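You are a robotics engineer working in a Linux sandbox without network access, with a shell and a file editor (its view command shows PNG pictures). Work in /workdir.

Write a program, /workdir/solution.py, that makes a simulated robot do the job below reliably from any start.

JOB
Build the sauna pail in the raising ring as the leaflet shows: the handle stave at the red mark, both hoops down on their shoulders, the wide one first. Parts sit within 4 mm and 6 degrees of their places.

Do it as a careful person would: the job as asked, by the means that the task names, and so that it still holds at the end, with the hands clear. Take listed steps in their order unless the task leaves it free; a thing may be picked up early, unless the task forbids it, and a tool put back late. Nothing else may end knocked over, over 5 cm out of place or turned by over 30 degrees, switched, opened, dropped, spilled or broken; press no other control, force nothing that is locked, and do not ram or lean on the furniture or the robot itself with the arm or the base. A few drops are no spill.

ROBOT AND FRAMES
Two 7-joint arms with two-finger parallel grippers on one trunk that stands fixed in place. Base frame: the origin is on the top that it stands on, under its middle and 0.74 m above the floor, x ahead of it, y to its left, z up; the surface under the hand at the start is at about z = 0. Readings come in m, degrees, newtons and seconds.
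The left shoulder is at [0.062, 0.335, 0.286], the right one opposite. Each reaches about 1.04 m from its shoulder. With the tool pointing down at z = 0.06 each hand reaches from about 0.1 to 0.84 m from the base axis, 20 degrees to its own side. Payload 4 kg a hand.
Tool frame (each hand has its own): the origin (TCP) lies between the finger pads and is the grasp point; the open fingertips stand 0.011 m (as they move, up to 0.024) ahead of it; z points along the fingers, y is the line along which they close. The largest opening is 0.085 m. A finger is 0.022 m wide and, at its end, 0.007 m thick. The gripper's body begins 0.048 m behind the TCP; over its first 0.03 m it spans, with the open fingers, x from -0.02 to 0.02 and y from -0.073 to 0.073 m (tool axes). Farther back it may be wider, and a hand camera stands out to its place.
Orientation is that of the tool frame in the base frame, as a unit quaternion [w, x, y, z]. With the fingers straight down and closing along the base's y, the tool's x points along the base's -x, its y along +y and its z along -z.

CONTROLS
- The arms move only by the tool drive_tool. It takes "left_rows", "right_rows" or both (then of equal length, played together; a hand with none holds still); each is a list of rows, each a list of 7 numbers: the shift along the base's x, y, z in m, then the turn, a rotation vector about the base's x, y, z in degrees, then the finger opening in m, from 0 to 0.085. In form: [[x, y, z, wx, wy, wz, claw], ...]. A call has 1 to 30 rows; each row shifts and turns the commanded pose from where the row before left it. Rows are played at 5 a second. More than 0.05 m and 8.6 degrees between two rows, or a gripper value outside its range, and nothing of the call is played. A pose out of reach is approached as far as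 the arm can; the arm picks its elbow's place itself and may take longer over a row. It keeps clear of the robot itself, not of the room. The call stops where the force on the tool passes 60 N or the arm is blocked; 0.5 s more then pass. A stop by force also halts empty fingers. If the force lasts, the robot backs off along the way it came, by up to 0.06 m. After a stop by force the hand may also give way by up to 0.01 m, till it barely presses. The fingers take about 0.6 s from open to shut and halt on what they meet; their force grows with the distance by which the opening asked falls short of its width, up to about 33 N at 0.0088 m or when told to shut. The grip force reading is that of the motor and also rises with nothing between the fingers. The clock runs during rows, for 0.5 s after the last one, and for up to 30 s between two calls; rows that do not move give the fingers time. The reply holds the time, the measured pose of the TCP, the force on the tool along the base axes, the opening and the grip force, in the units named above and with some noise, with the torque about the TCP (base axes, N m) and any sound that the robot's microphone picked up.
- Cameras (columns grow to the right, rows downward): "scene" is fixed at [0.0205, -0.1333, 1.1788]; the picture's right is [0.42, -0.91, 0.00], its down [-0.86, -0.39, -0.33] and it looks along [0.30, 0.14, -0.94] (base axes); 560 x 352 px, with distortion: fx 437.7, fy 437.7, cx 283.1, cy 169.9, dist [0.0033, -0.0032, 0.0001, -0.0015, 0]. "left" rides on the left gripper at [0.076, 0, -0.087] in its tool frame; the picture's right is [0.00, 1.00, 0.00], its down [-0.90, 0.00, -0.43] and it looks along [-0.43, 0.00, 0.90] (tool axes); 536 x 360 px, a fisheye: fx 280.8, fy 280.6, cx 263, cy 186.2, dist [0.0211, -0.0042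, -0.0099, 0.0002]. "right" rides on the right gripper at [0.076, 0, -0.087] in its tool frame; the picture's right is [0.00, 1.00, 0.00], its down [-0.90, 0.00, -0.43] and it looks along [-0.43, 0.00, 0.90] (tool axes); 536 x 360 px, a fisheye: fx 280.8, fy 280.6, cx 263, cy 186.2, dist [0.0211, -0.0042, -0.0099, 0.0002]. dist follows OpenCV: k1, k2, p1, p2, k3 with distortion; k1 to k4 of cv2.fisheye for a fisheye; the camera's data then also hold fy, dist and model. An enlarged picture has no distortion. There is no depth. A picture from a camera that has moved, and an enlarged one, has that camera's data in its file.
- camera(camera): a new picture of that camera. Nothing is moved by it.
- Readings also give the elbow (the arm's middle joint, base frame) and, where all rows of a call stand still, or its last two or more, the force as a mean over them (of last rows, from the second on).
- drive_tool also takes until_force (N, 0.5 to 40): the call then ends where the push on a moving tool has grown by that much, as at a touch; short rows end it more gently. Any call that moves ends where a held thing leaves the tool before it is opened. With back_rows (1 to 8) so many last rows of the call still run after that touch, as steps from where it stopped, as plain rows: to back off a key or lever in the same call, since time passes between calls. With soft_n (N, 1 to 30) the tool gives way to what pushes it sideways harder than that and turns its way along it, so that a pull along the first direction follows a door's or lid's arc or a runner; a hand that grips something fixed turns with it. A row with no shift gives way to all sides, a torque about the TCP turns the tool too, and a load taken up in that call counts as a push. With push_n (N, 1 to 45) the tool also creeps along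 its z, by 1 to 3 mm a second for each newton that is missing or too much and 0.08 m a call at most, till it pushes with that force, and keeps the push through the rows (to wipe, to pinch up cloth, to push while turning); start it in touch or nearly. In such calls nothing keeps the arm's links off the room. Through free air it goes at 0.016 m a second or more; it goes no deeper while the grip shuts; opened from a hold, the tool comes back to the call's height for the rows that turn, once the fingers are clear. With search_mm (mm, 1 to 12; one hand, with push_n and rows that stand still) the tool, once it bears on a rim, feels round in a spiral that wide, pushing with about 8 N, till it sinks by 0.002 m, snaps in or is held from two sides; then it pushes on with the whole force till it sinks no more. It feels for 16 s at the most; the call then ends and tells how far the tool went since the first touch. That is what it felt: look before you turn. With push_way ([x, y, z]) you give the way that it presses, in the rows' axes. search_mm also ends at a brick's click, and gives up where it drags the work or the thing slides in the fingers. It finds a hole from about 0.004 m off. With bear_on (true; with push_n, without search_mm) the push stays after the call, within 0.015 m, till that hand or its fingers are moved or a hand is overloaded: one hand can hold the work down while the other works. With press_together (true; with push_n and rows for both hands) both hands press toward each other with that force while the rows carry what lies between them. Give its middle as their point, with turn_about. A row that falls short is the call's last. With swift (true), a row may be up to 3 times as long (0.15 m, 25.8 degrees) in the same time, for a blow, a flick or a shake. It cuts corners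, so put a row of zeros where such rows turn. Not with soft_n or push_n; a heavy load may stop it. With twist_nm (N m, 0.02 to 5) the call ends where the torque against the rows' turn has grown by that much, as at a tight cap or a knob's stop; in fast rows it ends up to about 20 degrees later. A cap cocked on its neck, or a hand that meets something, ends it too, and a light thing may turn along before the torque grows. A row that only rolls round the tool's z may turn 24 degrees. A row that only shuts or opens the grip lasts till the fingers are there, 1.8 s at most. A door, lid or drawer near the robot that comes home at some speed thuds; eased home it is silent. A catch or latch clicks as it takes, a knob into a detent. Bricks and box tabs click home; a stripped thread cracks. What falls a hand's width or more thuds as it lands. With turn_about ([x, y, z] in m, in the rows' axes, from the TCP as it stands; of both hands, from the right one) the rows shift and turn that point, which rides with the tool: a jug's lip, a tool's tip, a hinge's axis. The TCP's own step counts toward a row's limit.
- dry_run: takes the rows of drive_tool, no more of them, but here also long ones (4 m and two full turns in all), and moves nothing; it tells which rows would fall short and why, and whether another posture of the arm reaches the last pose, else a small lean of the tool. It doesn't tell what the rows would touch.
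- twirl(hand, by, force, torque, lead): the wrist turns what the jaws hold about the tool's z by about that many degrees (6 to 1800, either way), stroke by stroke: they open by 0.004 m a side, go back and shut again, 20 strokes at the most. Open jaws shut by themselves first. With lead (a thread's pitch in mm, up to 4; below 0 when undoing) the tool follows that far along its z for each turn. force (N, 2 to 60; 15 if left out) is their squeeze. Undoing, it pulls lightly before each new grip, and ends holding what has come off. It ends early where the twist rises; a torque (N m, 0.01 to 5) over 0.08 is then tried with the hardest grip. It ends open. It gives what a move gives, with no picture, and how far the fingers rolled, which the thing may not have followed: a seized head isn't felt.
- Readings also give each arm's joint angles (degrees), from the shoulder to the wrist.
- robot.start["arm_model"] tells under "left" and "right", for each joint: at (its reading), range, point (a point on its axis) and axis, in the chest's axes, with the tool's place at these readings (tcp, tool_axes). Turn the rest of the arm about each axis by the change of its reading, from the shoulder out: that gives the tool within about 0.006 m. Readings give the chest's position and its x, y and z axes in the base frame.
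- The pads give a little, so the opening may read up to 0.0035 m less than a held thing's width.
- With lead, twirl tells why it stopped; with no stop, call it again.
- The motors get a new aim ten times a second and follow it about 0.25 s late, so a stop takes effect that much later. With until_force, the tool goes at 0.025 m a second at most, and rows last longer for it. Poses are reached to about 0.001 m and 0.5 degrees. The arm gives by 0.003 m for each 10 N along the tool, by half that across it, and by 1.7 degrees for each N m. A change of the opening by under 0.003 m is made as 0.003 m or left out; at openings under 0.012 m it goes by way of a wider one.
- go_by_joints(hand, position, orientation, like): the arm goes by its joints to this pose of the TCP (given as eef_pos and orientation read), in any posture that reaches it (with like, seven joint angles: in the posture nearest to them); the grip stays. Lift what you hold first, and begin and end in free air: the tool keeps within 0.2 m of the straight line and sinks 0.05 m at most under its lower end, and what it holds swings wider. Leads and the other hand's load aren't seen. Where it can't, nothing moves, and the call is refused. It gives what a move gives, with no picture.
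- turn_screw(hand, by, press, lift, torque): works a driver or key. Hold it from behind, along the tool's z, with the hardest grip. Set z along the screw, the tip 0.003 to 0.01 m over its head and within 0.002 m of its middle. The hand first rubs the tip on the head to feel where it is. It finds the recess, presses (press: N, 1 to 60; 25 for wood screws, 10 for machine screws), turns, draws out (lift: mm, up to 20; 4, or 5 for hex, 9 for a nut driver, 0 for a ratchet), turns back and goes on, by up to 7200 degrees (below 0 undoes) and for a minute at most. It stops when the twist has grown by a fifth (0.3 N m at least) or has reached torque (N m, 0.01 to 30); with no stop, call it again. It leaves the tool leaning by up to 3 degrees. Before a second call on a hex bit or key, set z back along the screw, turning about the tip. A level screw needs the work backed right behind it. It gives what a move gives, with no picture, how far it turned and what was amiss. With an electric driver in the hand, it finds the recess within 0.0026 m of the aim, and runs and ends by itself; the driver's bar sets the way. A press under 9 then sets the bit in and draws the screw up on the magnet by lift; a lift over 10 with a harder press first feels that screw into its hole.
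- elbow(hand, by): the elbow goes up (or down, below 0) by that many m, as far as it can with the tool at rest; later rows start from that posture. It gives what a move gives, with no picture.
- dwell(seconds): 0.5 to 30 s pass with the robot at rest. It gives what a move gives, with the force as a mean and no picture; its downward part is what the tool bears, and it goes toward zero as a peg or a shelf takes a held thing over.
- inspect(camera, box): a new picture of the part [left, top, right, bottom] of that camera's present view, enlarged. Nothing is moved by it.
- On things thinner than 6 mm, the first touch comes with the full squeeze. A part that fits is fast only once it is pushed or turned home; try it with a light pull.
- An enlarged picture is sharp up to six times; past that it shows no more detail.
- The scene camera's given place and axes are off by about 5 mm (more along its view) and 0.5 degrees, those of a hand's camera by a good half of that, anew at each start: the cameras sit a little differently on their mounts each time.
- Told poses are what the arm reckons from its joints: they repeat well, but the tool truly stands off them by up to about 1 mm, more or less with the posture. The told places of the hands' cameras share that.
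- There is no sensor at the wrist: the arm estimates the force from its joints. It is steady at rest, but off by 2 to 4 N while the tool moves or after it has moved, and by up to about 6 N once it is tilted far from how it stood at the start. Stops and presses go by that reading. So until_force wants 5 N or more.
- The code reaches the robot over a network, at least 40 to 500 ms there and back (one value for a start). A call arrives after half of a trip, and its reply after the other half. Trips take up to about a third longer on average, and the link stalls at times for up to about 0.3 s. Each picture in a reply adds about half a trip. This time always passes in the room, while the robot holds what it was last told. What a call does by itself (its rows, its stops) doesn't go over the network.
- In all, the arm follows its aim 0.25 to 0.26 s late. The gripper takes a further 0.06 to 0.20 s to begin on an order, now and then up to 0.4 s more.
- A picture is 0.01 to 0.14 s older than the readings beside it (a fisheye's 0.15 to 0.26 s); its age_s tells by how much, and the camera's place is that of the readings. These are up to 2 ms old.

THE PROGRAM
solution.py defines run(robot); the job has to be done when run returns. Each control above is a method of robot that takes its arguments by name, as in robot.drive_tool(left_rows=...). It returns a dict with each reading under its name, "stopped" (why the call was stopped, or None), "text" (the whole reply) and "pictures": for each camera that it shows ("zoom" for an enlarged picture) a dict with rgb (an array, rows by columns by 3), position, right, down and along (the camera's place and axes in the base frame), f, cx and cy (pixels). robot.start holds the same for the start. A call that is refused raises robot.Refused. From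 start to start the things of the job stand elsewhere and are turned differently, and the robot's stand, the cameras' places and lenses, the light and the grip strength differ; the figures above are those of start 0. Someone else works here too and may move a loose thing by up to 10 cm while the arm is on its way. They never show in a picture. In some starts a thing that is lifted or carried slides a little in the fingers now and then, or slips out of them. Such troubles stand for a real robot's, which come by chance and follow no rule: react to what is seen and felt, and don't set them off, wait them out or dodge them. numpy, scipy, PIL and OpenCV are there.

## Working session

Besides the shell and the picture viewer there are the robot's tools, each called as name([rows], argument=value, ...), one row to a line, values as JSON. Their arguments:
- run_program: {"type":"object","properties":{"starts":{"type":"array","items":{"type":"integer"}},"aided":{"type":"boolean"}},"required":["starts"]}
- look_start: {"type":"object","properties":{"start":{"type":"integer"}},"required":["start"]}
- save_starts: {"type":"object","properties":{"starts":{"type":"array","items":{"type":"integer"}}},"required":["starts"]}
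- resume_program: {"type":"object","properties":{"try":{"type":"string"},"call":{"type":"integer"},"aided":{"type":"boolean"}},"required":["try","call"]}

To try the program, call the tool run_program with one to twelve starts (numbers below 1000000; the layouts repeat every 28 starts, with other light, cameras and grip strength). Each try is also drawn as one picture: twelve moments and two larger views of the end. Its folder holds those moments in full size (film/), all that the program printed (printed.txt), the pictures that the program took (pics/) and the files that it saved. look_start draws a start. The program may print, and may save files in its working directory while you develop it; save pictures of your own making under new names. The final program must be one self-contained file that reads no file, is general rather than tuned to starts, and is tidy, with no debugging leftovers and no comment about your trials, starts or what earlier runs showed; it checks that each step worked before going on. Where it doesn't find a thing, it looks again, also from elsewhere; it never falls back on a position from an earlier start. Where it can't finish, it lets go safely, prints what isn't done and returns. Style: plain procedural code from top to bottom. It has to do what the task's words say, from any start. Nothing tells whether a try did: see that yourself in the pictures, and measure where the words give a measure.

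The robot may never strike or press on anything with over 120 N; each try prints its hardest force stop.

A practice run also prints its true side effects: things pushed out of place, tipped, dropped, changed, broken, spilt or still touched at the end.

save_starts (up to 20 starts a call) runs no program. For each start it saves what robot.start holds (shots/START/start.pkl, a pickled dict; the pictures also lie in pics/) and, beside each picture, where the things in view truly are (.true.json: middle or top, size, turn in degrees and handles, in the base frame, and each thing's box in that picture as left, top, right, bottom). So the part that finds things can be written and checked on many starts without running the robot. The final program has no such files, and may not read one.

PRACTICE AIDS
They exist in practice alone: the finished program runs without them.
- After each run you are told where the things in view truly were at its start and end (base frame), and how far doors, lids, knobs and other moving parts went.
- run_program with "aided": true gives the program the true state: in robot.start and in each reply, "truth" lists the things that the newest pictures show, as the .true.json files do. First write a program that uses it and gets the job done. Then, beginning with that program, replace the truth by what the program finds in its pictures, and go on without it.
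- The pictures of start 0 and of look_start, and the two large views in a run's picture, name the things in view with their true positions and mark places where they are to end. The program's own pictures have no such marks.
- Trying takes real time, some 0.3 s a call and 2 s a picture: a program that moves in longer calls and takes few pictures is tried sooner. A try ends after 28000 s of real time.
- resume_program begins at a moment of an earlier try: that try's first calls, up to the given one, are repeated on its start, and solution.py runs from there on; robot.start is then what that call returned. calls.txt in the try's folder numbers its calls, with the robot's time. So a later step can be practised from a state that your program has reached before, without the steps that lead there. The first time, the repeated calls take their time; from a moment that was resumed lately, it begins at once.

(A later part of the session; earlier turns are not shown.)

```bash
cd /workdir; cat src/65_spot*
```

```text
# ---------------------------------------------------------------- surveying the table

def tints(pics, mix, height, low, high, cell):
    """For each picture, a plan of a blend of log colours against the table's; NaN where not shown."""
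    plans = []
    for pic in pics:
        plan, shown = plan_view(pic, height, low, high, cell)
        table = np.median(np.log(pic.rgb[::5, ::5] + 0.02) @ mix)
        plans.append(np.where(shown, np.log(plan + 0.02) @ np.float32(mix) - table, np.nan))
    return np.array(plans, np.float32)


def mean_plan(plans):
    return np.nansum(plans, 0) / np.maximum(np.isfinite(plans).sum(0), 1.5)


def least_plan(plans):
    return np.nan_to_num(np.fmin.reduce(plans))


def locate(zones, size, headings, low, cell, least):
    """Scores and level poses of a pattern: zones(x, y) lists plans with a weight and a mask each."""
    x, y = (np.indices([2 * int(size / cell) + 1] * 2) - int(size / cell)) * cell
    scores, poses = [], []
    for T in turn("z", headings):
        score = sum(cv2.filter2D(plan, -1, weight * mask / mask.sum(), borderType=cv2.BORDER_CONSTANT)
                    for plan, weight, mask in zones(x * T[0, 0] + y * T[1, 0], x * T[0, 1] + y * T[1, 1]))
        peaks = (score > least) & (score == cv2.dilate(score, np.ones((9, 9))))
        scores.append(score[peaks])
        poses.append(shift(*(low + cell * np.argwhere(peaks)).T) @ T)
    return np.concatenate(scores), np.concatenate(poses)


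def best_apart(scores, poses, distance):
    """The poses from the best score down, without near repeats."""
    kept, order = [], np.argsort(-scores)
    while len(order):
        kept.append(poses[order[0]])
        near = np.linalg.norm(poses[order, :2, 3] - kept[-1][:2, 3], axis=1) < distance
        order = order[~(near & (np.abs(poses[order, :3, 2] @ kept[-1][:3, 2]) > 0.9))]
    return kept


def spot_leaflet(pics, low, high):
    """Boxes round the leaflet, a white board that leans back from its foot; none if not seen."""
    plans = tints(pics, [-1, 0, 1], 0.0, low, high, 0.004).clip(0, 0.4)
    white, always_white = mean_plan(plans), least_plan(plans)

    def zones(x, y):
        board = (x > 0) & (x < 0.02) & (np.abs(y) < 0.21)
        return [(white, 1, board), (white, -1, (x < 0) & (x > -0.05) & (np.abs(y) < 0.21)),
                (always_white, -0.3, (x > 0) & (x < 0.1) & (np.abs(np.abs(y) - 0.22) < 0.01)),
                (always_white, 0.3, (x > 0) & (x < 0.1) & (np.abs(np.abs(y) - 0.2) < 0.01))]

    feet = best_apart(*locate(zones, 0.25, np.arange(-45.0, 45.0, 1.5), low, 0.004, 0.15), 1.0)
    return [box for foot in feet[:1]
            for box in ((foot @ turn("y", 30) @ shift(0.03, 0, 0.153), np.array([0.032, 0.213, 0.155])),
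                        (foot @ shift(0.14, 0, 0.1), np.array([0.06, 0.213, 0.1])))]


def rack_guesses(pics, rack, low, high, covers):
    """Rough poses of dark blocks with a row of darker slots, of this rack's size."""
    cell, length = 0.002, rack.corners[:, 1].max()
    plans = tints(pics, [0, 1, 0], RACK_TOP, low, high, cell).clip(-1.5, 0.0)
    dark, pale = least_plan(plans), -least_plan(-plans)
    x, y = np.indices(dark.shape) * cell + low[:, None, None]
    dark[inside(np.c_[x.ravel(), y.ravel(), np.full(x.size, 0.033)], covers, 0.003).reshape(x.shape)] = -0.6
    dark[np.hypot(x - S.ring[0, 3], y - S.ring[1, 3]) < RING_OUTER + 0.015] = 0.0

    def zones(x, y):
        body = (np.abs(x) < 0.032) & (np.abs(y) < length)
        slot = body & (np.abs(x) < 0.0225) & (np.abs((y + length + 0.004) % 0.046 - 0.023) < 0.007)
        return [(pale, 0.5, (np.abs(x) < 0.038) & (np.abs(y) < length + 0.012) & ~body), (dark, -1, slot),
                (dark.clip(-1.5, -0.6) - dark.clip(-0.6, 0), 1, body & ~slot)]

    return best_apart(*locate(zones, 0.155, np.arange(-90.0, 90.0, 4.0), low, cell, -0.1), 0.03)


def rack_places(rack):
    """The poses of staves that stand upright in the rack's slots."""
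    along = 0.046 * (np.arange(rack.slots) - (rack.slots - 1) / 2)
    return rack.pose @ shift(0, along, RACK_FLOOR + HALF_LENGTH) @ turn("z", 90)


def hoop_guesses(red, hoop, low, cell):
    """Rough poses of a hoop in a block of cells: circles through two red cells that meet many more."""
    radius, corner = hoop.corners[:, 0].max() - 0.001, np.r_[low, 0]
    spots = np.argwhere(red > 0.7) * cell + corner
    if not len(spots):
        return []
    a, b = spots[S.random.integers(len(spots), size=(2, 300000))]
    half = np.linalg.norm(a - b, axis=1) / 2
    some = np.flatnonzero((half > 0.5 * radius) & (half < radius))[:5000]
    chords = facing((b - a)[some], [0.01, 0.02, 1], (a + b)[some] / 2)
    rolls = turn("z", np.arange(0.0, 360.0, 15.0))[:, None]
    poses = (chords @ rolls @ shift(np.sqrt(radius**2 - half[some]**2)) @ turn("x", 90)).reshape(-1, 4, 4)
    poses = poses[poses[:, 2, 2] > -0.05]
    points = placed(poses, circle(radius, 0, 30))
    scores = ndimage.map_coordinates(red, (points - corner).T / cell, order=0).mean(0)
    scores += 0.1 * (points[..., 2].max(1) < 0.025)
    return best_apart(scores[scores > 0.4], poses[scores > 0.4], 0.02)


def lying_guesses(pics, low, high):
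    """Rough poses of pale boards of a stave's size that lie, lean or stand on edge within these bounds."""
    cell, rise, border = 0.003, 0.008, 24
    low, high = low - border * cell, high + border * cell
    slopes, pale = [], []
    for height in 0.01 + rise * np.arange(14):
        plans = tints(pics, [0, 0, 1], height, low, high, cell)
        slope = np.stack(np.gradient(ndimage.gaussian_filter(plans, (0, 0.7, 0.7)), axis=(1, 2)), -1)
        slopes.append(mean_plan(slope / np.sqrt((slope**2).sum(-1, keepdims=True) + 0.08**2)))
        pale.append(mean_plan(plans))
    slopes, pale = np.array(slopes, np.float32).reshape(-1, 2), np.array(pale, np.float32)
    likely = ndimage.uniform_filter(pale[:7], (1, 5, 5)).max(0) > 0.05
    cells = np.argwhere(likely[border:-border, border:-border]) + border
    strides = np.array([pale.shape[2], 1, pale[0].size])
    along = np.outer(np.linspace(-1, 1, 7), [0, 0, 0.048])

    def spots(points):
        steps = np.round((points - [0, 0, 0.01]) / [cell, cell, rise]).astype(int)
        return (steps @ strides)[:, None] + cells @ strides[:2]

    broad, narrow = (0.0195, shift(0.004)), (0.006, shift(0.016) @ turn("z", 90))
    lies = [(0.01, 0, 0), (0.02, 0, 0), (0.035, 0, 0), (0.022, 0, 40), (0.019, 10, 0), (0.035, 10, 0), (0.028, 19, 0),
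            (0.043, 20, 0), (0.036, 28, 0), (0.043, 37, 0), (0.05, 50, 0), (0.057, 64, 0)]
    scores, poses = [], []
    for height, pitch, roll, half_width, middle in [lie + broad for lie in lies] + [(0.035, 0, 0) + narrow]:
        across = np.outer([-1, 0, 1], [0, 0.55 * half_width, 0])
        sides = [(along + [0, half_width * s, 0], (0, s, 0)) for s in (1, -1)]
        sides += [(across + [0, 0, 0.057 * s], (0, 0, s)) for s in (1, -1)]
        headings = turn("z", np.arange(0, 360 if pitch or roll else 180, 7.5))
        for T in shift(z=height) @ headings @ turn("y", 90 - pitch) @ turn("z", roll):
            falls = [-slopes[spots(placed(T, points))].mean(0) @ unit(T[:2, :3] @ out) for points, out in sides]
            paleness = np.minimum(pale.ravel()[spots(placed(T, along))], 0.3).mean(0)
            score = np.array([0.25, 0.25, 0.15, 0.15]) @ falls + 0.2 * np.minimum(*falls[:2]) + paleness - 0.3
            scores.append(score[score > 0.35])
            poses.append(shift(*(low + cell * cells[score > 0.35]).T) @ T @ middle)
    return best_apart(np.concatenate(scores), np.concatenate(poses), 0.025)


def standing_guesses(pics, low, high):
    """Rough poses of staves whose pale tops show at a stave's height within these bounds."""
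    plans = tints(pics, [0, 0, 1], 0.119, low, high, 0.002)
    top = least_plan(plans).clip(-0.2, 0.5) * (np.isfinite(plans).sum(0) > 1)

    def zones(x, y):
        return [(top, 1, (np.abs(x) < 0.003) & (np.abs(y) < 0.015)),
                (top, -0.9, (np.abs(np.abs(x) - 0.0095) < 0.0025) & (np.abs(y) < 0.02))]

    found = locate(zones, 0.025, np.arange(0.0, 180.0, 15.0), low, 0.002, 0.17)
    return [T @ shift(z=0.119 - HALF_LENGTH) for T in best_apart(*found, 0.02)]


def inside(points, boxes, margin=0.0):
    """Which points lie within the boxes."""
    return box_gap(np.c_[points, np.zeros(len(points))][:, None], boxes) < margin


def likely_poses(pics, shape, guess, hiders):
    """Poses near a guess in which a stave may be: any way round, standing, on edge or lying flat."""
    guesses = guess @ TURNED_OVER
    x, z, position = guesses[:, :3, 0], guesses[:, :3, 2], guesses[:, :3, 3]
    if abs(guess[2, 2]) > 0.9:
        return np.vstack([guesses[:1], facing(z * [0, 0, 1], x, position) @ turn("y", -LEAN)])
    if abs(guess[2, 1]) > 0.9:
        on_edge = facing(z, x * [1, 1, 0], position)
        return on_edge @ turn("z", SECTOR / 2 * on_edge[:, 2, 1])
    if guess[2, 3] > 0.02:
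        return guesses
    flat = facing(z * [1, 1, 0], x * [0, 0, 1], position * [1, 1, 0] + [0, 0, 0.007])
    return np.array([fit(pics, shape, flat, hiders, 0.0015, 0, FLAT)[0], *guesses])


def identify(pics, guess, hiders, finest):
    """The stave, plain or with the handle and any way round, that best fits the pictures near a guess."""
    hiders = hiders + boxes_of(S.racks.values())
    guesses = likely_poses(pics, S.plain, guess, hiders)
    on_its_head = guesses[:, 2, 2] < -0.9
    T, share = fit(pics, S.plain, guesses[~on_its_head], hiders, finest)
    stave = SimpleNamespace(shape=S.plain, pose=T, share=share)
    if on_its_head.any() and finest <= 0.001:
        T, share = fit(pics, S.plain, guesses[on_its_head], hiders, finest)
        if share > 1.15 * stave.share:
            stave = SimpleNamespace(shape=S.plain, pose=T, share=share)
    if next_slot() == 0:
        T, share = fit(pics, S.handle, likely_poses(pics, S.handle, stave.pose, hiders), hiders, finest)
        if share > 0.85 * stave.share:
            stave = SimpleNamespace(shape=S.handle, pose=T, share=share)
    lowest = placed(stave.pose, stave.shape.corners)[:, 2].min()
    if lowest < (0.0 if stave.pose[2, 2] > 0.9 else 0.005):
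        stave.pose = shift(z=min(-lowest, 0.004)) @ stave.pose
    return stave


def measure(pics, stave, hiders):
    """The stave as close pictures show it; a lying one that fits poorly is sought along its length."""
    seen = identify(pics, stave.pose, hiders, 0.001)
    if seen.share > 0.6 or abs(seen.pose[2, 2]) > 0.9:
        return seen
    slid, _ = fit(pics, seen.shape, seen.pose @ shift(z=np.arange(-0.048, 0.05, 0.008)), hiders, tries=0)
    return max(seen, identify(pics, slid, hiders, 0.001), key=lambda one: one.share)


def spine(T):
    """Points along the middle of a stave."""
    return placed(T, np.outer(np.linspace(-1, 1, 9), [0, 0, 0.045]))


def confirm(pics, guesses, finest, misses):
    """Notes the staves that show at the guesses, until so many guesses have failed."""
    for guess in guesses:
        taken = not_staves() + boxes_of(S.loose)
        if misses and inside(spine(guess), taken, 0.002).mean() < 0.4:
            stave = identify(pics, guess, taken, finest)
            lowest = placed(stave.pose, stave.shape.corners)[:, 2].min()
            if stave.share > 0.4 and -0.006 < lowest < 0.05 and inside(spine(stave.pose), taken).mean() < 0.3:
                S.loose.append(stave)
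            else:
                misses -= 1


def spot_staves(pics, low, high, finest):
    """Notes the staves that show within the bounds and were not known."""
    confirm(pics, standing_guesses(pics, low, high), finest, 4)
    confirm(pics, lying_guesses(pics, low, high), finest, 4 + 3 * min(S.stalls, 4))


def spot_rack(hand, slots, pics, low, high):
    """Notes the rack on this hand's side, if it shows."""
    shape, covers = rack_shape(slots), boxes_of(S.loose)
    for guess in rack_guesses(pics, shape, low, high, covers)[:1]:
        T, _ = align(pics, shape, guess, (0.004, 0.003, 0.002), covers, LEVEL)
        S.racks[hand] = SimpleNamespace(shape=shape, slots=slots, pose=T)


def spot_hoops(pics, low, high):
    """Finds the hoops that are not yet round the pail; a ring that suits both goes to the better fit."""
    cell, covers, found = 0.004, boxes_of(S.loose + S.seated) + S.leaflet, []
    red = np.stack([mean_plan(np.clip(5 * tints(pics, [1, -1, 0], height, low, high, cell) - 0.5, 0, 1))
                    for height in np.arange(0, 0.24, cell)], -1)
    x, y = np.indices(red.shape[:2]) * cell + (low - S.ring[:2, 3])[:, None, None]
    red[np.hypot(x, y) < RING_OUTER, :int(0.07 / cell)] = 0.0
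    for hoop in S.hoops[S.hoops_on:]:
        hoop.pose = None
        for guess in hoop_guesses(red, hoop.shape, low, cell)[:8]:
            T, share = align(pics, hoop.shape, guess, (0.005, 0.003, 0.002), covers)
            lowest = placed(T, hoop.shape.corners)[:, 2].min()
            at_pail = np.linalg.norm(T[:2, 3] - S.ring[:2, 3]) < 0.13
            if -0.014 < lowest < (PAIL_TOP + 0.02 if at_pail else RING_TOP):
                flat = T[2, 2] > 0.995 and lowest < 0.005
                found.append((share + 0.1 * flat, shift(z=max(0, -lowest)) @ T, hoop))
    taken = [S.ring @ shift(z=0.07)]
    for merit, T, hoop in sorted(found, key=lambda result: -result[0]):
        if merit > 0.26 and hoop.pose is None and all(apart(T, other)[0] > 0.05 for other in taken):
            hoop.pose = T
            taken.append(T)


def survey():
    """Looks over each half of the table from three sides and notes what lies on it."""
    pics, centre = {}, S.ring[:2, 3]
    for hand in HANDS:
        park(OTHER[hand])
        middle, first = placed(S.ring, [0, 0.3 * SIDE[hand], 0]), 50 * S.surveys
        views = [look(hand, middle, upward([[22], [12]], side + np.array([0, -25, 25])), 0.62,
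                      0.46 if S.stalls % 3 == 2 else 0.36, np.arange(6) / 2)
                 for side in (first, first + 120, first + 240)]
        pics[hand] = [pic for pic in views if pic]
        if not pics[hand]:
            raise Setback(f"the {hand} camera gets no view of the table")
    everything = pics["left"] + pics["right"]
    S.surveys += 1
    if S.surveys == 1 and calibrate(S.ring_pics + everything) > 0.0007:
        raise Setback("the cameras do not agree on where the ring is")
    S.leaflet = spot_leaflet(everything, centre - [0, 0.45], centre + [0.45, 0.45]) or S.leaflet
    for hand, slots, right_end, left_end in (("left", 6, -0.03, 0.62), ("right", 5, -0.76, 0.03)):
        low, high = centre + [-0.36, right_end], centre + [0.43, left_end]
        spot_staves(pics[hand], low, high, 0.002)
        if hand not in S.racks:
            spot_rack(hand, slots, pics[hand], low, high)
        if hand in S.racks:
            confirm(pics[hand], rack_places(S.racks[hand]), 0.002, slots)
    S.loose = sorted(S.loose, key=lambda stave: (stave.shape is S.plain, -stave.share))[:STAVES - len(S.seated)]
    spot_hoops(everything, centre + [-0.36, -0.8], centre + [0.45, 0.63])


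def close_views(hand, points, face, hiders):
    """Two pictures of the points from directions well apart, clear of hiders and not along the face."""
    target, directions = points.mean(0), upward([[12], [22], [32], [42]], np.arange(0.0, 360.0, 30.0))
    costs = np.array([4 * behind(target + 0.34 * way, points, hiders).mean() for way in directions])
    costs += np.repeat([0.2, 0, 0.3, 0.7], 12) + 5 * np.maximum(0, 0.5 - np.abs(directions @ face))
    pics = []
    for _ in range(4):
        pic = look(hand, target, directions, 0.34, 0.14, costs)
        if pic is None:
            break
        if in_view(pic, points).mean() > 0.6:
            pics.append(pic)
        if len(pics) == 2:
            return pics
        costs += near_to(directions, pic.eye[:3, 3] - target)
    raise Setback(f"the {hand} camera gets no clear view of {np.round(target, 2)}")


def study(hand, stave):
    """Measures a stave and its neighbours from close by; returns the pictures."""
    park(OTHER[hand])
    points = placed(stave.pose, stave.shape.balls[:, :3])
    middle, others = points.mean(0), [other for other in S.loose if other is not stave]
    pics = close_views(hand, points, stave.pose[:3, 0], not_staves() + boxes_of(others))
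    for one in [stave] + [other for other in others if np.linalg.norm(other.pose[:3, 3] - middle) < 0.12]:
        hiders = not_staves() + boxes_of([other for other in S.loose if other is not one])
        seen = measure(pics, one, hiders)
        if seen.share > 0.35:
            vars(one).update(vars(seen))
        elif one is stave:
            raise Setback("a stave is not where it was seen")
    S.loose = [stave] + [other for other in others if inside(spine(other.pose), boxes_of([stave])).mean() < 0.5]
    spot_staves(pics, middle[:2] - 0.09, middle[:2] + 0.09, 0.001)
    return pics
```

```bash
cd /workdir; cat src/70_take*
```

```text
# ---------------------------------------------------------------- taking and holding parts
# A hold is a tool pose in a part's frame; a part's grip is the inverse: its pose in the tool frame.

PINCH_OPENING = 0.026


def top_holds(shape):
    """Holds that pinch a stave's top between its faces, upright or tilted towards an edge."""
    tilt, flip = combinations([0, 11, -11, 17, -17, 26, -26], [90, -90])
    middle = shift(z=shape.corners[:, 2].max() - 0.011)
    return middle @ turn("x", 180 + tilt) @ turn("z", flip) @ shift(z=0.012 - finger_reach(0.01)), np.abs(tilt) / 40


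def side_holds(stave, pinches):
    """Holds across a stave, with their openings and costs.

    Cheap ones reach well past the stave's widest line and leave room for one of the pinches."""
    top = stave.shape.corners[:, 2].max()
    along, side, roll, pitch, flip, gap, bite = combinations(
        np.arange(-0.048, top - 0.005, 0.008), [0, 90, 180, 270], [-24, -12, -6, 0, 6, 12, 24],
        [45, 60, 75, 90, 105, 120, 135], [0, 180], [0.009, 0.005, 0.002], [0.012, 0.008, 0.005, 0.001])
    holds = shift(z=along) @ turn("z", side + roll) @ turn("y", pitch) @ turn("z", flip)
    ways = stave.pose[2, :3] @ holds[:, :3, :3]
    broad = np.interp(along, [-0.017, -0.016, 0.037, 0.038, 0.068, 0.069], [0.043, 0.0415, 0.0405, 0.039, 0.038, 0.032])
    width = np.where(side % 180, 0.013, broad)
    floor = 0.011 * np.abs(ways[:, 0]) + (width / 2 + 0.005) * np.abs(ways[:, 1]) - 0.0003
    bite = np.minimum(bite, ((stave.pose @ holds)[:, 2, 3] - floor) / np.maximum(-ways[:, 2], 0.1))
    widest = 0.0025 * np.cos(np.radians(side)) + width / 2 * np.abs(np.sin(np.radians(roll)))
    past = bite * np.sin(np.radians(pitch)) + 0.007 * np.abs(np.cos(np.radians(pitch))) - widest
    costs = (2.5 * (1 + ways[:, 2]) + np.abs(roll) / 12 + np.abs(pitch - 90) / 90 + np.abs(along + 0.07 - top) * 25
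             + 700 * np.maximum(0, 0.004 - past) - 30 * past + 0.001 / gap + 3 * (along > top - 0.048))
    keep = (ways[:, 2] < -0.55) & (past > -0.0015) & (bite > -0.0005)
    holds = (holds @ shift(z=bite - finger_reach(width)))[keep]
    bulk = hand_balls(0.04)[hand_balls(0.04)[:, 3] > 0.01]
    room = np.zeros(len(holds))
    for pinch in pinches:
        room = np.maximum(room, ball_gap(moved_balls(holds, bulk), moved_balls(pinch, bulk)))
    openings = width + 2 * gap + 0.04 * (side % 180 > 0) * np.abs(np.sin(np.radians(roll)))
    return holds, openings[keep].round(3), costs[keep] + 150 * np.maximum(0, 0.025 - room)


def ways_down(tools, opening_height):
    """For tool poses: the poses to hover at, to come down to, and to close at (n, 3, 4, 4)."""
    near = tools @ shift(z=-0.035)
    return np.stack([shift(z=np.maximum(opening_height - near[:, 2, 3], 0.03)) @ near, near, tools], 1)


def tool_gaps(tools, openings, boxes):
    """Clearance of the open gripper from the boxes at tool poses and on its way to them."""
    gaps = np.ones(len(tools))
    for opening in np.unique(openings):
        for back, up in ((0, 0), (0.015, 0), (0.035, 0), (0.035, 0.035), (0.035, 0.07), (0, 0.04)):
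            some = (openings == opening) & (gaps > -0.002)
            if some.any():
                balls = moved_balls(shift(z=up) @ tools[some] @ shift(z=-back), hand_balls(opening))
                gaps[some] = np.minimum(gaps[some], box_gap(balls, boxes))
                gaps[some] = np.minimum(gaps[some], np.where(table_gap(balls) < -0.001, -1, 1))
    return gaps


def plan_take(part, hand, holds, openings, costs, least_gap):
    """The cheapest of the holds that this hand can get to with that much room, or None."""
    tools = part.pose @ holds
    gaps = tool_gaps(tools, openings, clutter(part))
    costs = costs + 200 * np.maximum(0, 0.006 - gaps) + S.random.normal(0, 0.03 + 0.15 * max(S.stalls - 1, 0), len(costs))
    order = np.argsort(costs)[gaps[np.argsort(costs)] > least_gap]
    alike = np.round(np.c_[tools[order, :3, 3] / 0.012, 6 * tools[order, :3, 2], 2 * tools[order, :3, 0]])
    order = order[np.sort(np.unique(alike, axis=0, return_index=True)[1])]
    for some in (order[:25], order[25:100], order[100::len(order) // 150 + 1]):
        best = choose(hand, ways_down(tools[some], 0.175), costs[some], hand_balls(0.06), clutter(),
                      parked_arm(OTHER[hand]), 0.1)
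        if best:
            k = some[best[0]]
            return SimpleNamespace(hand=hand, hold=holds[k], opening=openings[k], posture=best[1][0],
                                   cost=best[2] - 4 * SIDE[hand] * part.pose[1, 3])
    return None


def lies_over(upper, lower):
    lifted = moved_balls(shift(z=np.arange(0.008, 0.06, 0.008)) @ lower.pose, lower.shape.balls - [0, 0, 0, 0.003])
    return box_gap(lifted, boxes_of([upper])).min() < 0


def covered(part):
    """Whether a loose part lies over this one; of two that seem to cross, the lower one is covered."""
    return any(lies_over(other, part) and (other.pose[2, 3] > part.pose[2, 3] or not lies_over(part, other))
               for other in S.loose + S.hoops[S.hoops_on:] if other is not part and other.pose is not None)


def take(part, plan, pics):
    """Takes a part as planned, after a last look from just above it, and lifts it."""
    hand = plan.hand
    park(OTHER[hand])
    travel(hand, plan.posture)
    set_fingers(hand, plan.opening)
    pic = snap(hand, placed(part.pose, part.shape.balls[:, :3]).mean(0), 0.11)
    hiders = boxes_of([other for other in [*S.loose, *S.seated, *S.racks.values()] if other is not part])
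    T, _ = align(pics + [pic], part.shape, part.pose, (0.002, 0.0015, 0.001), hiders)
    if support([pic], part.shape, T, hiders) < 0.3:
        raise Setback("a part is no longer where it was measured")
    tool = shift(*(T[:2, 3] - part.pose[:2, 3])) @ part.pose @ plan.hold
    part.pose = T
    for goal in ways_down(tool[None], 0.175)[0, 1:]:
        feel_to(hand, goal)
    set_fingers(hand, 0.0)
    part.grip, S.held[hand] = inverse(S.tool[hand]) @ part.pose, part
    S.loose = [other for other in S.loose if other is not part]
    if rise(hand) or S.width[hand] < EMPTY:
        raise Setback(f"the {hand} hand did not lift its part")


def find_grip(hand, pics, grips, slack=FREE):
    """The held part's grip, one of these or slid from the first of them, and how well the pictures bear it out."""
    part, tool = S.held[hand], S.tool[hand]
    T, share = fit(pics, part.shape, tool @ grips, tries=4, slack=slack)
    if share < 0.5:
        pads = tool @ shift(z=finger_reach(S.width[hand]) - 0.005)
        swings = [*turn("y", np.r_[-72.0:73.0:6.0, -12.0:13.0:3.0]), *turn("x", np.r_[-36.0:37.0:4.0] * (slack is FREE))]
        spread = np.array([0.005, 0, 0.005, 0, 0, 0.1 * (slack is FREE)]) * (0.2 if is_hoop(part) else 1)
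        slides = nudge(S.random.normal(0, spread, (len(swings), 6)))
        slid, better = fit(pics, part.shape, pads @ swings @ inverse(pads) @ tool @ slides @ grips[0], slack=slack)
        T = slid if better > 1.1 * share else T
    return inverse(tool) @ T, support(pics, part.shape, T)


def check_grip(hand, pics, grips, slack=FREE):
    """Notes how the hand holds its part; returns by what distance and angle that has changed."""
    part = S.held[hand]
    grip, share = find_grip(hand, pics, grips, slack)
    if share < 0.35:
        raise Setback(f"the {hand} hand does not hold its part as it should")
    before, part.grip = part.grip, grip
    return apart(before, grip)


def pinched_grips(stave):
    """The stave's grip with its top flat between the pads, and the same with its faces swapped."""
    middle = stave.grip @ stave.shape.midplane
    flat = facing(middle[:3, 2] * [1, 0, 1], middle[:3, 0] * [0, 1, 0], middle[:3, 3] * [1, 0, 1])
    return flat @ TURNED_OVER[:2] @ inverse(stave.shape.midplane)


def held_points(hand):
    part = S.held[hand]
    return placed(S.tool[hand] @ part.grip, part.shape.balls[:, :3])


def let_go(hand, opening, back=0.04):
    """Opens the fingers and draws them off."""
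    set_fingers(hand, min(opening, OPEN))
    S.held[hand] = None
    feel_to(hand, S.tool[hand] @ shift(z=-back), 20)


def rise(hand):
    """Lifts the hand and its load straight up above what stands round it; returns why it was stopped."""
    balls = moved_balls(S.tool[hand], carried_balls(hand))
    at_handle = S.seated and ball_gap(balls * [1, 1, 0, 1], np.r_[way_in(0)[3, :2, 3], 0, 0.03][None]) < 0
    lift = (0.21 if at_handle else 0.14) - table_gap(balls)
    return drive(hand, shift(z=lift) @ S.tool[hand], 0.005, until_force=25) if lift > 0.005 else None


def resting_places(hand):
    """Poses in which the held part touches the table: lying flat, or leaning if it is held by its end."""
    part = S.held[hand]
    hold, rest = inverse(part.grip), np.eye(4)
    if not is_hoop(part):
        axis, angle = min([(axis, angle) for axis in "yx" for angle in (90, -90)], key=lambda a: (turn(*a) @ hold)[2, 2])
        rest = turn(axis, angle if (turn(axis, angle) @ hold)[2, 2] < -0.5 else 0.6 * angle)
    tips = moved_balls(rest @ hold, hand_balls(S.width[hand]))
    lowest = min(placed(rest, part.shape.corners)[:, 2].min(), table_gap(tips))
    x, y, angle = combinations(np.arange(-0.16, 0.33, 0.03), np.arange(-0.52, 0.53, 0.04), np.arange(0, 360, 30))
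    return S.ring @ shift(x, y, -lowest) @ turn("z", angle) @ rest


def put_down(hand):
    """Lays the held part down where it has room."""
    part, hold = S.held[hand], inverse(S.held[hand].grip)
    places = resting_places(hand)
    room = box_gap(moved_balls(places, part.shape.balls) * [1, 1, 0.1, 1], clutter())
    keep = np.flatnonzero((room > 0.012) & (places[:, 0, 3] > 0.14))
    opening = min(S.width[hand] + 0.018, OPEN)
    keep = keep[tool_gaps(places[keep] @ hold, np.full(len(keep), opening), clutter()) > 0.006]
    costs = (60 * np.maximum(0, 0.045 - room) + 3 * np.maximum(0, SIDE[hand] * places[:, 1, 3])
             + 2 * np.linalg.norm(places[:, :2, 3] - S.tool[hand][:2, 3], axis=1))
    keep = keep[np.argsort(costs[keep])[:600]]
    tools = places[keep] @ hold
    park(OTHER[hand])
    best = choose(hand, np.stack([shift(z=0.15) @ tools, tools], 1), costs[keep], hand_balls(opening), clutter(),
                  standing_arm(OTHER[hand]), 0.1)
    if best is None:
        raise Setback("there is no free place to put a part down")
    travel(hand, best[1][0])
    drive(hand, tools[best[0]], 0.005, until_force=7)
    part.pose = S.tool[hand] @ part.grip
    let_go(hand, opening)
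    rise(hand)


def ways_out(stave):
    """Shifts along which a lying stave slides to where a hand can take it, the best first."""
    angle, length = combinations(np.arange(0, 360, 7.5), np.arange(0.02, 0.21, 0.015))
    ways = placed(turn("z", angle), [1, 0, 0]) * length[:, None]
    boxes = clutter(stave)
    gaps = np.array([box_gap(moved_balls(shift(*(share * ways).T) @ stave.pose, stave.shape.balls), boxes)
                     for share in np.linspace(0, 1, 9)])
    waists = placed(stave.pose, [0, 0, -0.012]) + ways
    grasps = np.stack([facing([0, 0, -1], sign * stave.pose[:3, 2], waists * [1, 1, 0] + [0, 0, 0.027])
                       for sign in (1, -1)], 1)
    room = tool_gaps(grasps.reshape(-1, 4, 4), np.full(2 * len(ways), 0.06), boxes).reshape(-1, 2)
    brush = np.maximum(0, np.minimum(gaps[0], 0.004) - gaps.min(0))
    free = ((brush < 0.007) & (gaps[-1] > 0.002) & (room.max(1) > 0.008)
            & (waists[:, 0] > 0.12) & (waists[:, 0] < S.ring[0, 3] + 0.36))
    costs = (length + 50 * brush + 5 * np.maximum(0, 0.02 - room.max(1)) + np.maximum(0, 0.25 - waists[:, 0])
             + S.random.normal(0, 0.015 * min(S.stalls, 4), len(ways)))
    return [ways[k] for k in np.flatnonzero(free)[np.argsort(costs[free])][:12]
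            if any(choose(hand, ways_down(grasps[k, room[k] > 0.008], 0.175), [0, 0], hand_balls(0.06), boxes,
                          parked_arm(OTHER[hand]), 0.1) for hand in HANDS)]


def plan_drag(stave, hands):
    """How one of the hands can slide a lying stave out under its fingertips, or None."""
    side, tilt, roll = combinations(np.arange(0, 360, 45), [0, 15, 30], np.arange(0, 360, 45))
    top = placed(stave.pose, stave.shape.balls[:, :3]).mean(0) + [0, 0, 0.005]
    tools = (shift(*top) @ turn("z", side) @ turn("y", 180 + tilt) @ turn("z", roll)
             @ shift(z=-finger_reach(0) - 0.009 * np.sin(np.radians(tilt))))
    for way in ways_out(stave):
        clear = np.min([tool_gaps(shift(*(share * way)) @ tools, np.zeros(len(tools)), clutter(stave))
                        for share in (0, 0.25, 0.5, 0.75, 1)], 0) > 0.002
        sequences = np.concatenate([ways_down(tools[clear], 0.175), shift(*way) @ tools[clear, None]], 1)
        for hand in hands:
            best = choose(hand, sequences, tilt[clear] / 15, hand_balls(0), clutter(), parked_arm(OTHER[hand]), 0.1)
            if best:
                return SimpleNamespace(hand=hand, tools=sequences[best[0]], posture=best[1][0], way=way)
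    return None


def drag(plan):
    """Presses shut fingers on a lying stave and slides it along the table."""
    hand = plan.hand
    park(OTHER[hand])
    travel(hand, plan.posture)
    set_fingers(hand, 0.0)
    feel_to(hand, plan.tools[1])
    drive(hand, shift(z=-0.006) @ plan.tools[2], 0.003, until_force=6)
    drive(hand, shift(*plan.way) @ S.tool[hand], 0.004, push_n=7, push_way=[0, 0, -1])
    feel_to(hand, S.tool[hand] @ shift(z=-0.035), 25)
    rise(hand)
```

```bash
cd /workdir; cat src/75_seat*
```

```text
# ---------------------------------------------------------------- standing the staves in the ring

def next_slot():
    """The first empty place, counted anticlockwise from the red mark; None if the ring is full."""
    return min(set(range(STAVES)) - {stave.slot for stave in S.seated}, default=None)


def way_in(slot, outward=0.0):
    """A stave's poses over and outside of its place, beside its neighbours, between them, and home."""
    wide_berth = 0.03 if slot in (1, STAVES - 1) else 0.015
    steps = shift([wide_berth, 0.014, outward, outward], 0, GROOVE_FLOOR + np.array([0.14, 0.033, 0.03, 0]))
    return S.ring @ turn("z", slot * SECTOR) @ steps @ SEATED


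def seated_stave(slot):
    return SimpleNamespace(shape=S.plain if slot else S.handle, pose=way_in(slot)[3], slot=slot)


def plan_seat(hand, hold, start=None):
    """The postures in which this hand, with this hold, stands a stave in the next place, or None."""
    tools = way_in(next_slot()) @ hold
    along = np.array([tools[0] + share * (tools[1] - tools[0]) for share in (0, 0.3, 0.6)] + list(tools[1:]))
    gap = min(box_gap(moved_balls(along, hand_balls(0.011)), clutter()).min(),
              tool_gaps(tools[3:], np.array([PINCH_OPENING]), clutter())[0])
    if gap < 0.0:
        return None
    return choose(hand, tools[None], [200 * max(0, 0.004 - gap)], hand_balls(PINCH_OPENING), clutter(),
                  parked_arm(OTHER[hand]), 0.1, start)


def seating_holds(hand, shape):
    """The top holds with which this hand can stand a stave in the next place, and their costs."""
    holds, costs = top_holds(shape)
    plans = [plan_seat(hand, hold, S.parked[hand]) for hold in holds]
    costs = costs + [plan[2] if plan else np.inf for plan in plans]
    return holds[np.isfinite(costs)], costs[np.isfinite(costs)]


def plan_stave(stave, hands, least_gap):
    """How to take a stave: by its top if it stands and can go straight in, else across it."""
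    plans = []
    if stave.pose[2, 2] > 0.8:
        for hand in hands:
            holds, costs = seating_holds(hand, stave.shape)
            plans.append(plan_take(stave, hand, holds, np.full(len(holds), PINCH_OPENING), costs, least_gap))
    direct = any(plans)
    if not direct:
        for hand in hands:
            pinches = seating_holds(OTHER[hand], stave.shape)[0]
            holds, openings, costs = side_holds(stave, pinches)
            plans.append(plan_take(stave, hand, holds, openings, costs + 8 * (len(pinches) == 0), least_gap))
    plan = min(filter(None, plans), key=lambda plan: plan.cost, default=None)
    if plan:
        plan.direct = direct
    return plan


def plan_handover(giver, taker):
    """The taker's hold and both arms' postures for passing the stave over free table, or None."""
    stave = S.held[giver]
    given = inverse(stave.grip)
    holds, costs = seating_holds(taker, stave.shape)
    giving = moved_balls(given, hand_balls(S.width[giver] + 0.016))
    gaps = np.min([ball_gap(moved_balls(holds @ shift(z=-back), hand_balls(0.036)), giving) for back in (0, 0.03)], 0)
    costs = costs + 100 * np.maximum(0, 0.012 - gaps)
    for k in [k for k in np.argsort(costs) if gaps[k] > 0.003][:4]:
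        spots = S.random.uniform([0.25, -0.35, 0.2], [0.48, 0.35, 0.3], (20000, 3))
        places = pose(Rotation.random(len(spots), S.random).as_matrix(), spots)
        gives, takes = places @ given, places @ holds[k]
        aside = np.abs(spots[:, 1] - S.ring[1, 3])
        keep = ((gives[:, 2, 2] < -0.3) & (takes[:, 2, 2] < -0.3) & (aside > 0.17) & (aside < 0.4)
                & ((takes - gives)[:, 1, 2] * SIDE[giver] > 0.5))
        gives, takes = gives[keep][:300], takes[keep][:300]
        total = 3 * gives[:, 2, 3]
        for hand, tools in ((giver, gives), (taker, takes)):
            index, joints, strain = postures(hand, tools)
            least = np.full(len(tools), np.inf)
            np.minimum.at(least, index, strain + effort(S.joints[hand], joints))
            total = total + least
        for n in np.argsort(total)[:20]:
            give = choose(giver, (gives[n] @ shift(z=[-0.07, 0]))[None], [0], carried_balls(giver), obstacles(),
                          standing_arm(taker))
            if give:
                other = np.concatenate(whole_arm(giver, give[1][1:], hand_balls(S.width[giver])), 1)[0]
                receive = choose(taker, (takes[n] @ shift(z=[-0.08, 0]))[None], [0], hand_balls(0.036), obstacles(),
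                                 other[other[:, 3] > 0.021])
                if receive:
                    return holds[k], give[1][1], receive[1][0]
    return None


def hand_over(giver):
    """Passes the stave to the other hand, which takes it by its top; returns whether it could."""
    taker, stave = OTHER[giver], S.held[giver]
    for _ in range(3):
        park(taker)
        plan = plan_handover(giver, taker) if len(seating_holds(taker, stave.shape)[0]) else None
        if plan is None:
            return False
        hold, giving, taking = plan
        travel(giver, giving)
        set_fingers(taker, 0.036)
        grips = stave.grip @ TURNED_OVER
        pics = watch(giver, grips)[:-1] if S.width[giver] < 0.025 else []
        travel(taker, taking)
        pics += [snap(hand, held_points(giver).mean(0), 0.1) for hand in HANDS]
        distance, angle = check_grip(giver, pics, grips)
        if distance < 0.01 and angle < 10:
            break
    else:
        return False
    goal = S.tool[giver] @ stave.grip @ hold
    feel_to(taker, goal @ shift(z=-0.04))
    feel_to(taker, goal, 10)
    set_fingers(taker, 0.0)
    if not 0.004 < S.width[taker] < 0.016:
        let_go(taker, 0.036, 0.08)
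        raise Setback(f"the {taker} hand did not get hold of the stave's top")
    stave.grip, S.held[taker] = inverse(S.tool[taker]) @ S.tool[giver] @ stave.grip, stave
    let_go(giver, S.width[giver] + 0.02, 0.07)
    return True


def watch(hand, grips, slack=FREE):
    """Pictures of the held part: face on from the other hand, till one is clear, and from its own."""
    if S.width[hand] < EMPTY:
        raise Setback(f"a part has slipped out of the {hand} hand")
    points = held_points(hand)
    target, directions = points.mean(0), upward([[40], [52], [64]], np.arange(0.0, 360.0, 20.0))
    eyes, body = target + 0.3 * directions, moved_balls(S.tool[hand], hand_balls(S.width[hand]))
    sight = np.insert(np.linspace(target + 0.04 * directions, eyes, 12, axis=1), 3, 0.0, axis=2)
    costs = 3 * (1 - np.abs(directions @ S.tool[hand][:3, 1])) + 100 * np.maximum(0, 0.015 - ball_gap(sight, body))
    costs += [1.5 * behind(eye, 3 * points - 2 * eye, not_staves()).mean() for eye in eyes]
    pics = []
    for _ in range(3):
        pic = look(OTHER[hand], target, directions, 0.3, 0.13, costs)
        if pic is None:
            break
        pics.append(pic)
        if find_grip(hand, [pic], grips, slack)[1] > 0.45:
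            break
        costs += near_to(directions, pic.eye[:3, 3] - target)
    return pics + [snap(hand, target, 0.1)]


def present(hand):
    """Brings the pinched stave over the next place and measures there how it is held."""
    stave = S.held[hand]
    plan = plan_seat(hand, inverse(stave.grip))
    for _ in range(2):
        if plan:
            park(OTHER[hand])
            travel(hand, plan[1][0])
            grips = pinched_grips(stave)
            _, angle = check_grip(hand, watch(hand, grips, PINCHED), grips, PINCHED)
            plan = plan_seat(hand, inverse(stave.grip))
            if plan and angle < 20:
                return
    raise Setback("the stave cannot go in as it is held")


def seat(hand):
    """Stands the held stave in the next place of the ring and checks that it stands there."""
    stave, slot = S.held[hand], next_slot()
    S.begun = max(S.begun, slot + 1)
    for outward in (-0.0004, -0.002, 0.0012, -0.0034):
        present(hand)
        way = way_in(slot, outward)
        tools = way @ inverse(stave.grip)
        for goal in (tools[1], tools[2], shift(z=-0.002) @ tools[3]):
            if drive(hand, goal, 0.004, until_force=10):
                break
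        if S.width[hand] < EMPTY:
            raise Setback("the stave slipped out on its way down")
        if (S.tool[hand] @ stave.grip)[2, 3] < way[3, 2, 3] + 0.004:
            break
        for goal in tools[2::-1]:
            if goal[2, 3] > S.tool[hand][2, 3] - 0.004:
                feel_to(hand, goal, 25)
    else:
        raise Setback("the stave does not go down into the groove")
    let_go(hand, PINCH_OPENING)
    drive(hand, shift(z=0.05) @ S.tool[hand])
    S.seated.append(seated_stave(slot))
    if not stands(S.seated[-1], [snap(side, way[3, :3, 3], 0.12) for side in HANDS]):
        S.stock_taken = False


def round_about(stave):
    """Boxes of what may hide a stave in the groove."""
    others = [other for other in S.seated if other is not stave]
    return boxes_of(others) + [(S.ring, np.array([0.09, 0.09, RING_TOP]))]


def crown_share(stave, T, pics):
    return align(pics, stave.shape.crown, T, (0.003, 0.002, 0.0015), round_about(stave), CLOSE)[1]


def stands(stave, pics):
    """Whether the pictures show the stave upright in its place."""
    log("stands", stave.slot, "%.2f" % crown_share(stave, stave.pose, pics))
    if crown_share(stave, stave.pose, pics) > 0.39:
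        return True
    T, _ = fit(pics, stave.shape, [stave.pose], round_about(stave), tries=2)
    off = np.linalg.norm(difference(stave.pose, T) * [1, 1, 0.4, 0.03, 0.03, 0.02])
    return off < 0.0045 and crown_share(stave, T, pics) > 0.39


def find_askew(stave, pics):
    """Seeks a stave that leans in its place in the groove; returns whether it is there."""
    sideways, outward = combinations(np.arange(-30, 31, 5), [-6, 0, 6, 12])
    corner = shift(0, -0.02 * np.sign(sideways), -HALF_LENGTH)
    guesses = stave.pose @ corner @ turn("x", sideways) @ turn("y", outward) @ inverse(corner)
    stave.pose, stave.share = fit(pics, stave.shape, guesses, round_about(stave))
    return min(stave.share, crown_share(stave, stave.pose, pics)) > 0.34


def pail_views(tilt, side=90):
    """Pictures of the pail from about this far round to the left and to the right."""
    pics, swerves = [], np.array([0, 20, -20, 40, -40])
    for hand in HANDS:
        park(OTHER[hand])
        directions = upward([[tilt], [tilt - 8]], side * SIDE[hand] + swerves)
        pics.append(look(hand, placed(S.ring, [0, 0, 0.09]), directions, 0.33, 0.13, np.abs(swerves) / 30 + [[0], [0.5]]))
    if not all(pics):
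        raise Setback("the cameras get no view of the pail")
    return pics


def check_pail():
    """Notes in which of the places begun a stave stands upright; returns the staves that lean."""
    begun = doubtful = S.seated = [seated_stave(slot) for slot in range(S.begun)]
    pics = []
    for tilt, side in ((35, 115), (20, 90), (45, 70)):
        if doubtful:
            pics += pail_views(tilt, side)
            doubtful = [stave for stave in doubtful if not stands(stave, pics[-2:])]
    leaning = [stave for stave in doubtful if find_askew(stave, pics)]
    S.seated = [stave for stave in begun if all(stave is not one for one in doubtful)]
    return leaning


def in_pail(stave):
    return np.linalg.norm(stave.pose[:2, 3] - S.ring[:2, 3]) < 0.045


def in_the_way(slot):
    """The loose staves that lie in the pail or where the next stave has to come down."""
    way = way_in(slot)
    balls = moved_balls(np.linspace(way[1:], way[0], 6).reshape(-1, 4, 4), S.plain.balls)
    return [stave for stave in S.loose if in_pail(stave) or box_gap(balls, boxes_of([stave])).min() < 0.004]


def next_stave():
    """Picks the stave to take next, with a plan: what is in the way first, then from the ring out.

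    If none of them can be taken, a neighbour has to make room, or the pail's wall has to be opened."""
    wanted = [stave for stave in S.loose if (stave.shape is S.handle) == (next_slot() == 0)]
    wanted = in_the_way(next_slot()) or sorted(wanted, key=lambda stave: (
        min(apart(stave.pose, S.ring)[0], 0.2) - 0.03 * (stave.pose[2, 2] > 0.9)))
    if not wanted:
        raise Setback("no stave for the next place is to be seen")
    near = sorted([stave for stave in S.loose if apart(stave.pose, wanted[0].pose)[0] < 0.16],
                  key=lambda stave: apart(stave.pose, wanted[0].pose)[0])
    if S.seated and any(map(in_pail, wanted)):
        near = [stave for stave in near if apart(stave.pose, S.ring)[0] < 0.12] + S.seated[::-1]
    for staves, least_gap in ((wanted, 0.003), (wanted, 0.001), (near, 0.001)):
        for stave in staves:
            plan = None if covered(stave) else plan_stave(stave, HANDS, least_gap)
            if plan:
                return stave, plan
    return min(near, key=covered), None


def add_stave():
    """Stands one more stave in the ring, or else moves one to where it is better taken."""
    stave, plan = next_stave()
    hand, shape = plan.hand if plan else HANDS[int(stave.pose[1, 3] < 0)], stave.shape
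    S.seated = [other for other in S.seated if other is not stave]
    pics = study(hand, stave)
    if covered(stave) or stave.shape is not shape:
        return
    plan = plan_stave(stave, [hand], 0.0005) or plan_stave(stave, [OTHER[hand]], 0.0005)
    if plan is None:
        plan = plan_drag(stave, [hand, OTHER[hand]])
        if plan is None:
            raise Setback("a stave can be neither taken nor slid out")
        drag(plan)
        S.stock_taken = False
        return
    hand = plan.hand
    take(stave, plan, pics)
    fits = (stave.shape is S.handle) == (next_slot() == 0) and not in_the_way(next_slot())
    if fits and plan.direct:
        seat(hand)
    elif fits and hand_over(hand):
        seat(OTHER[hand])
    else:
        put_down(hand)
        S.stock_taken = False
```

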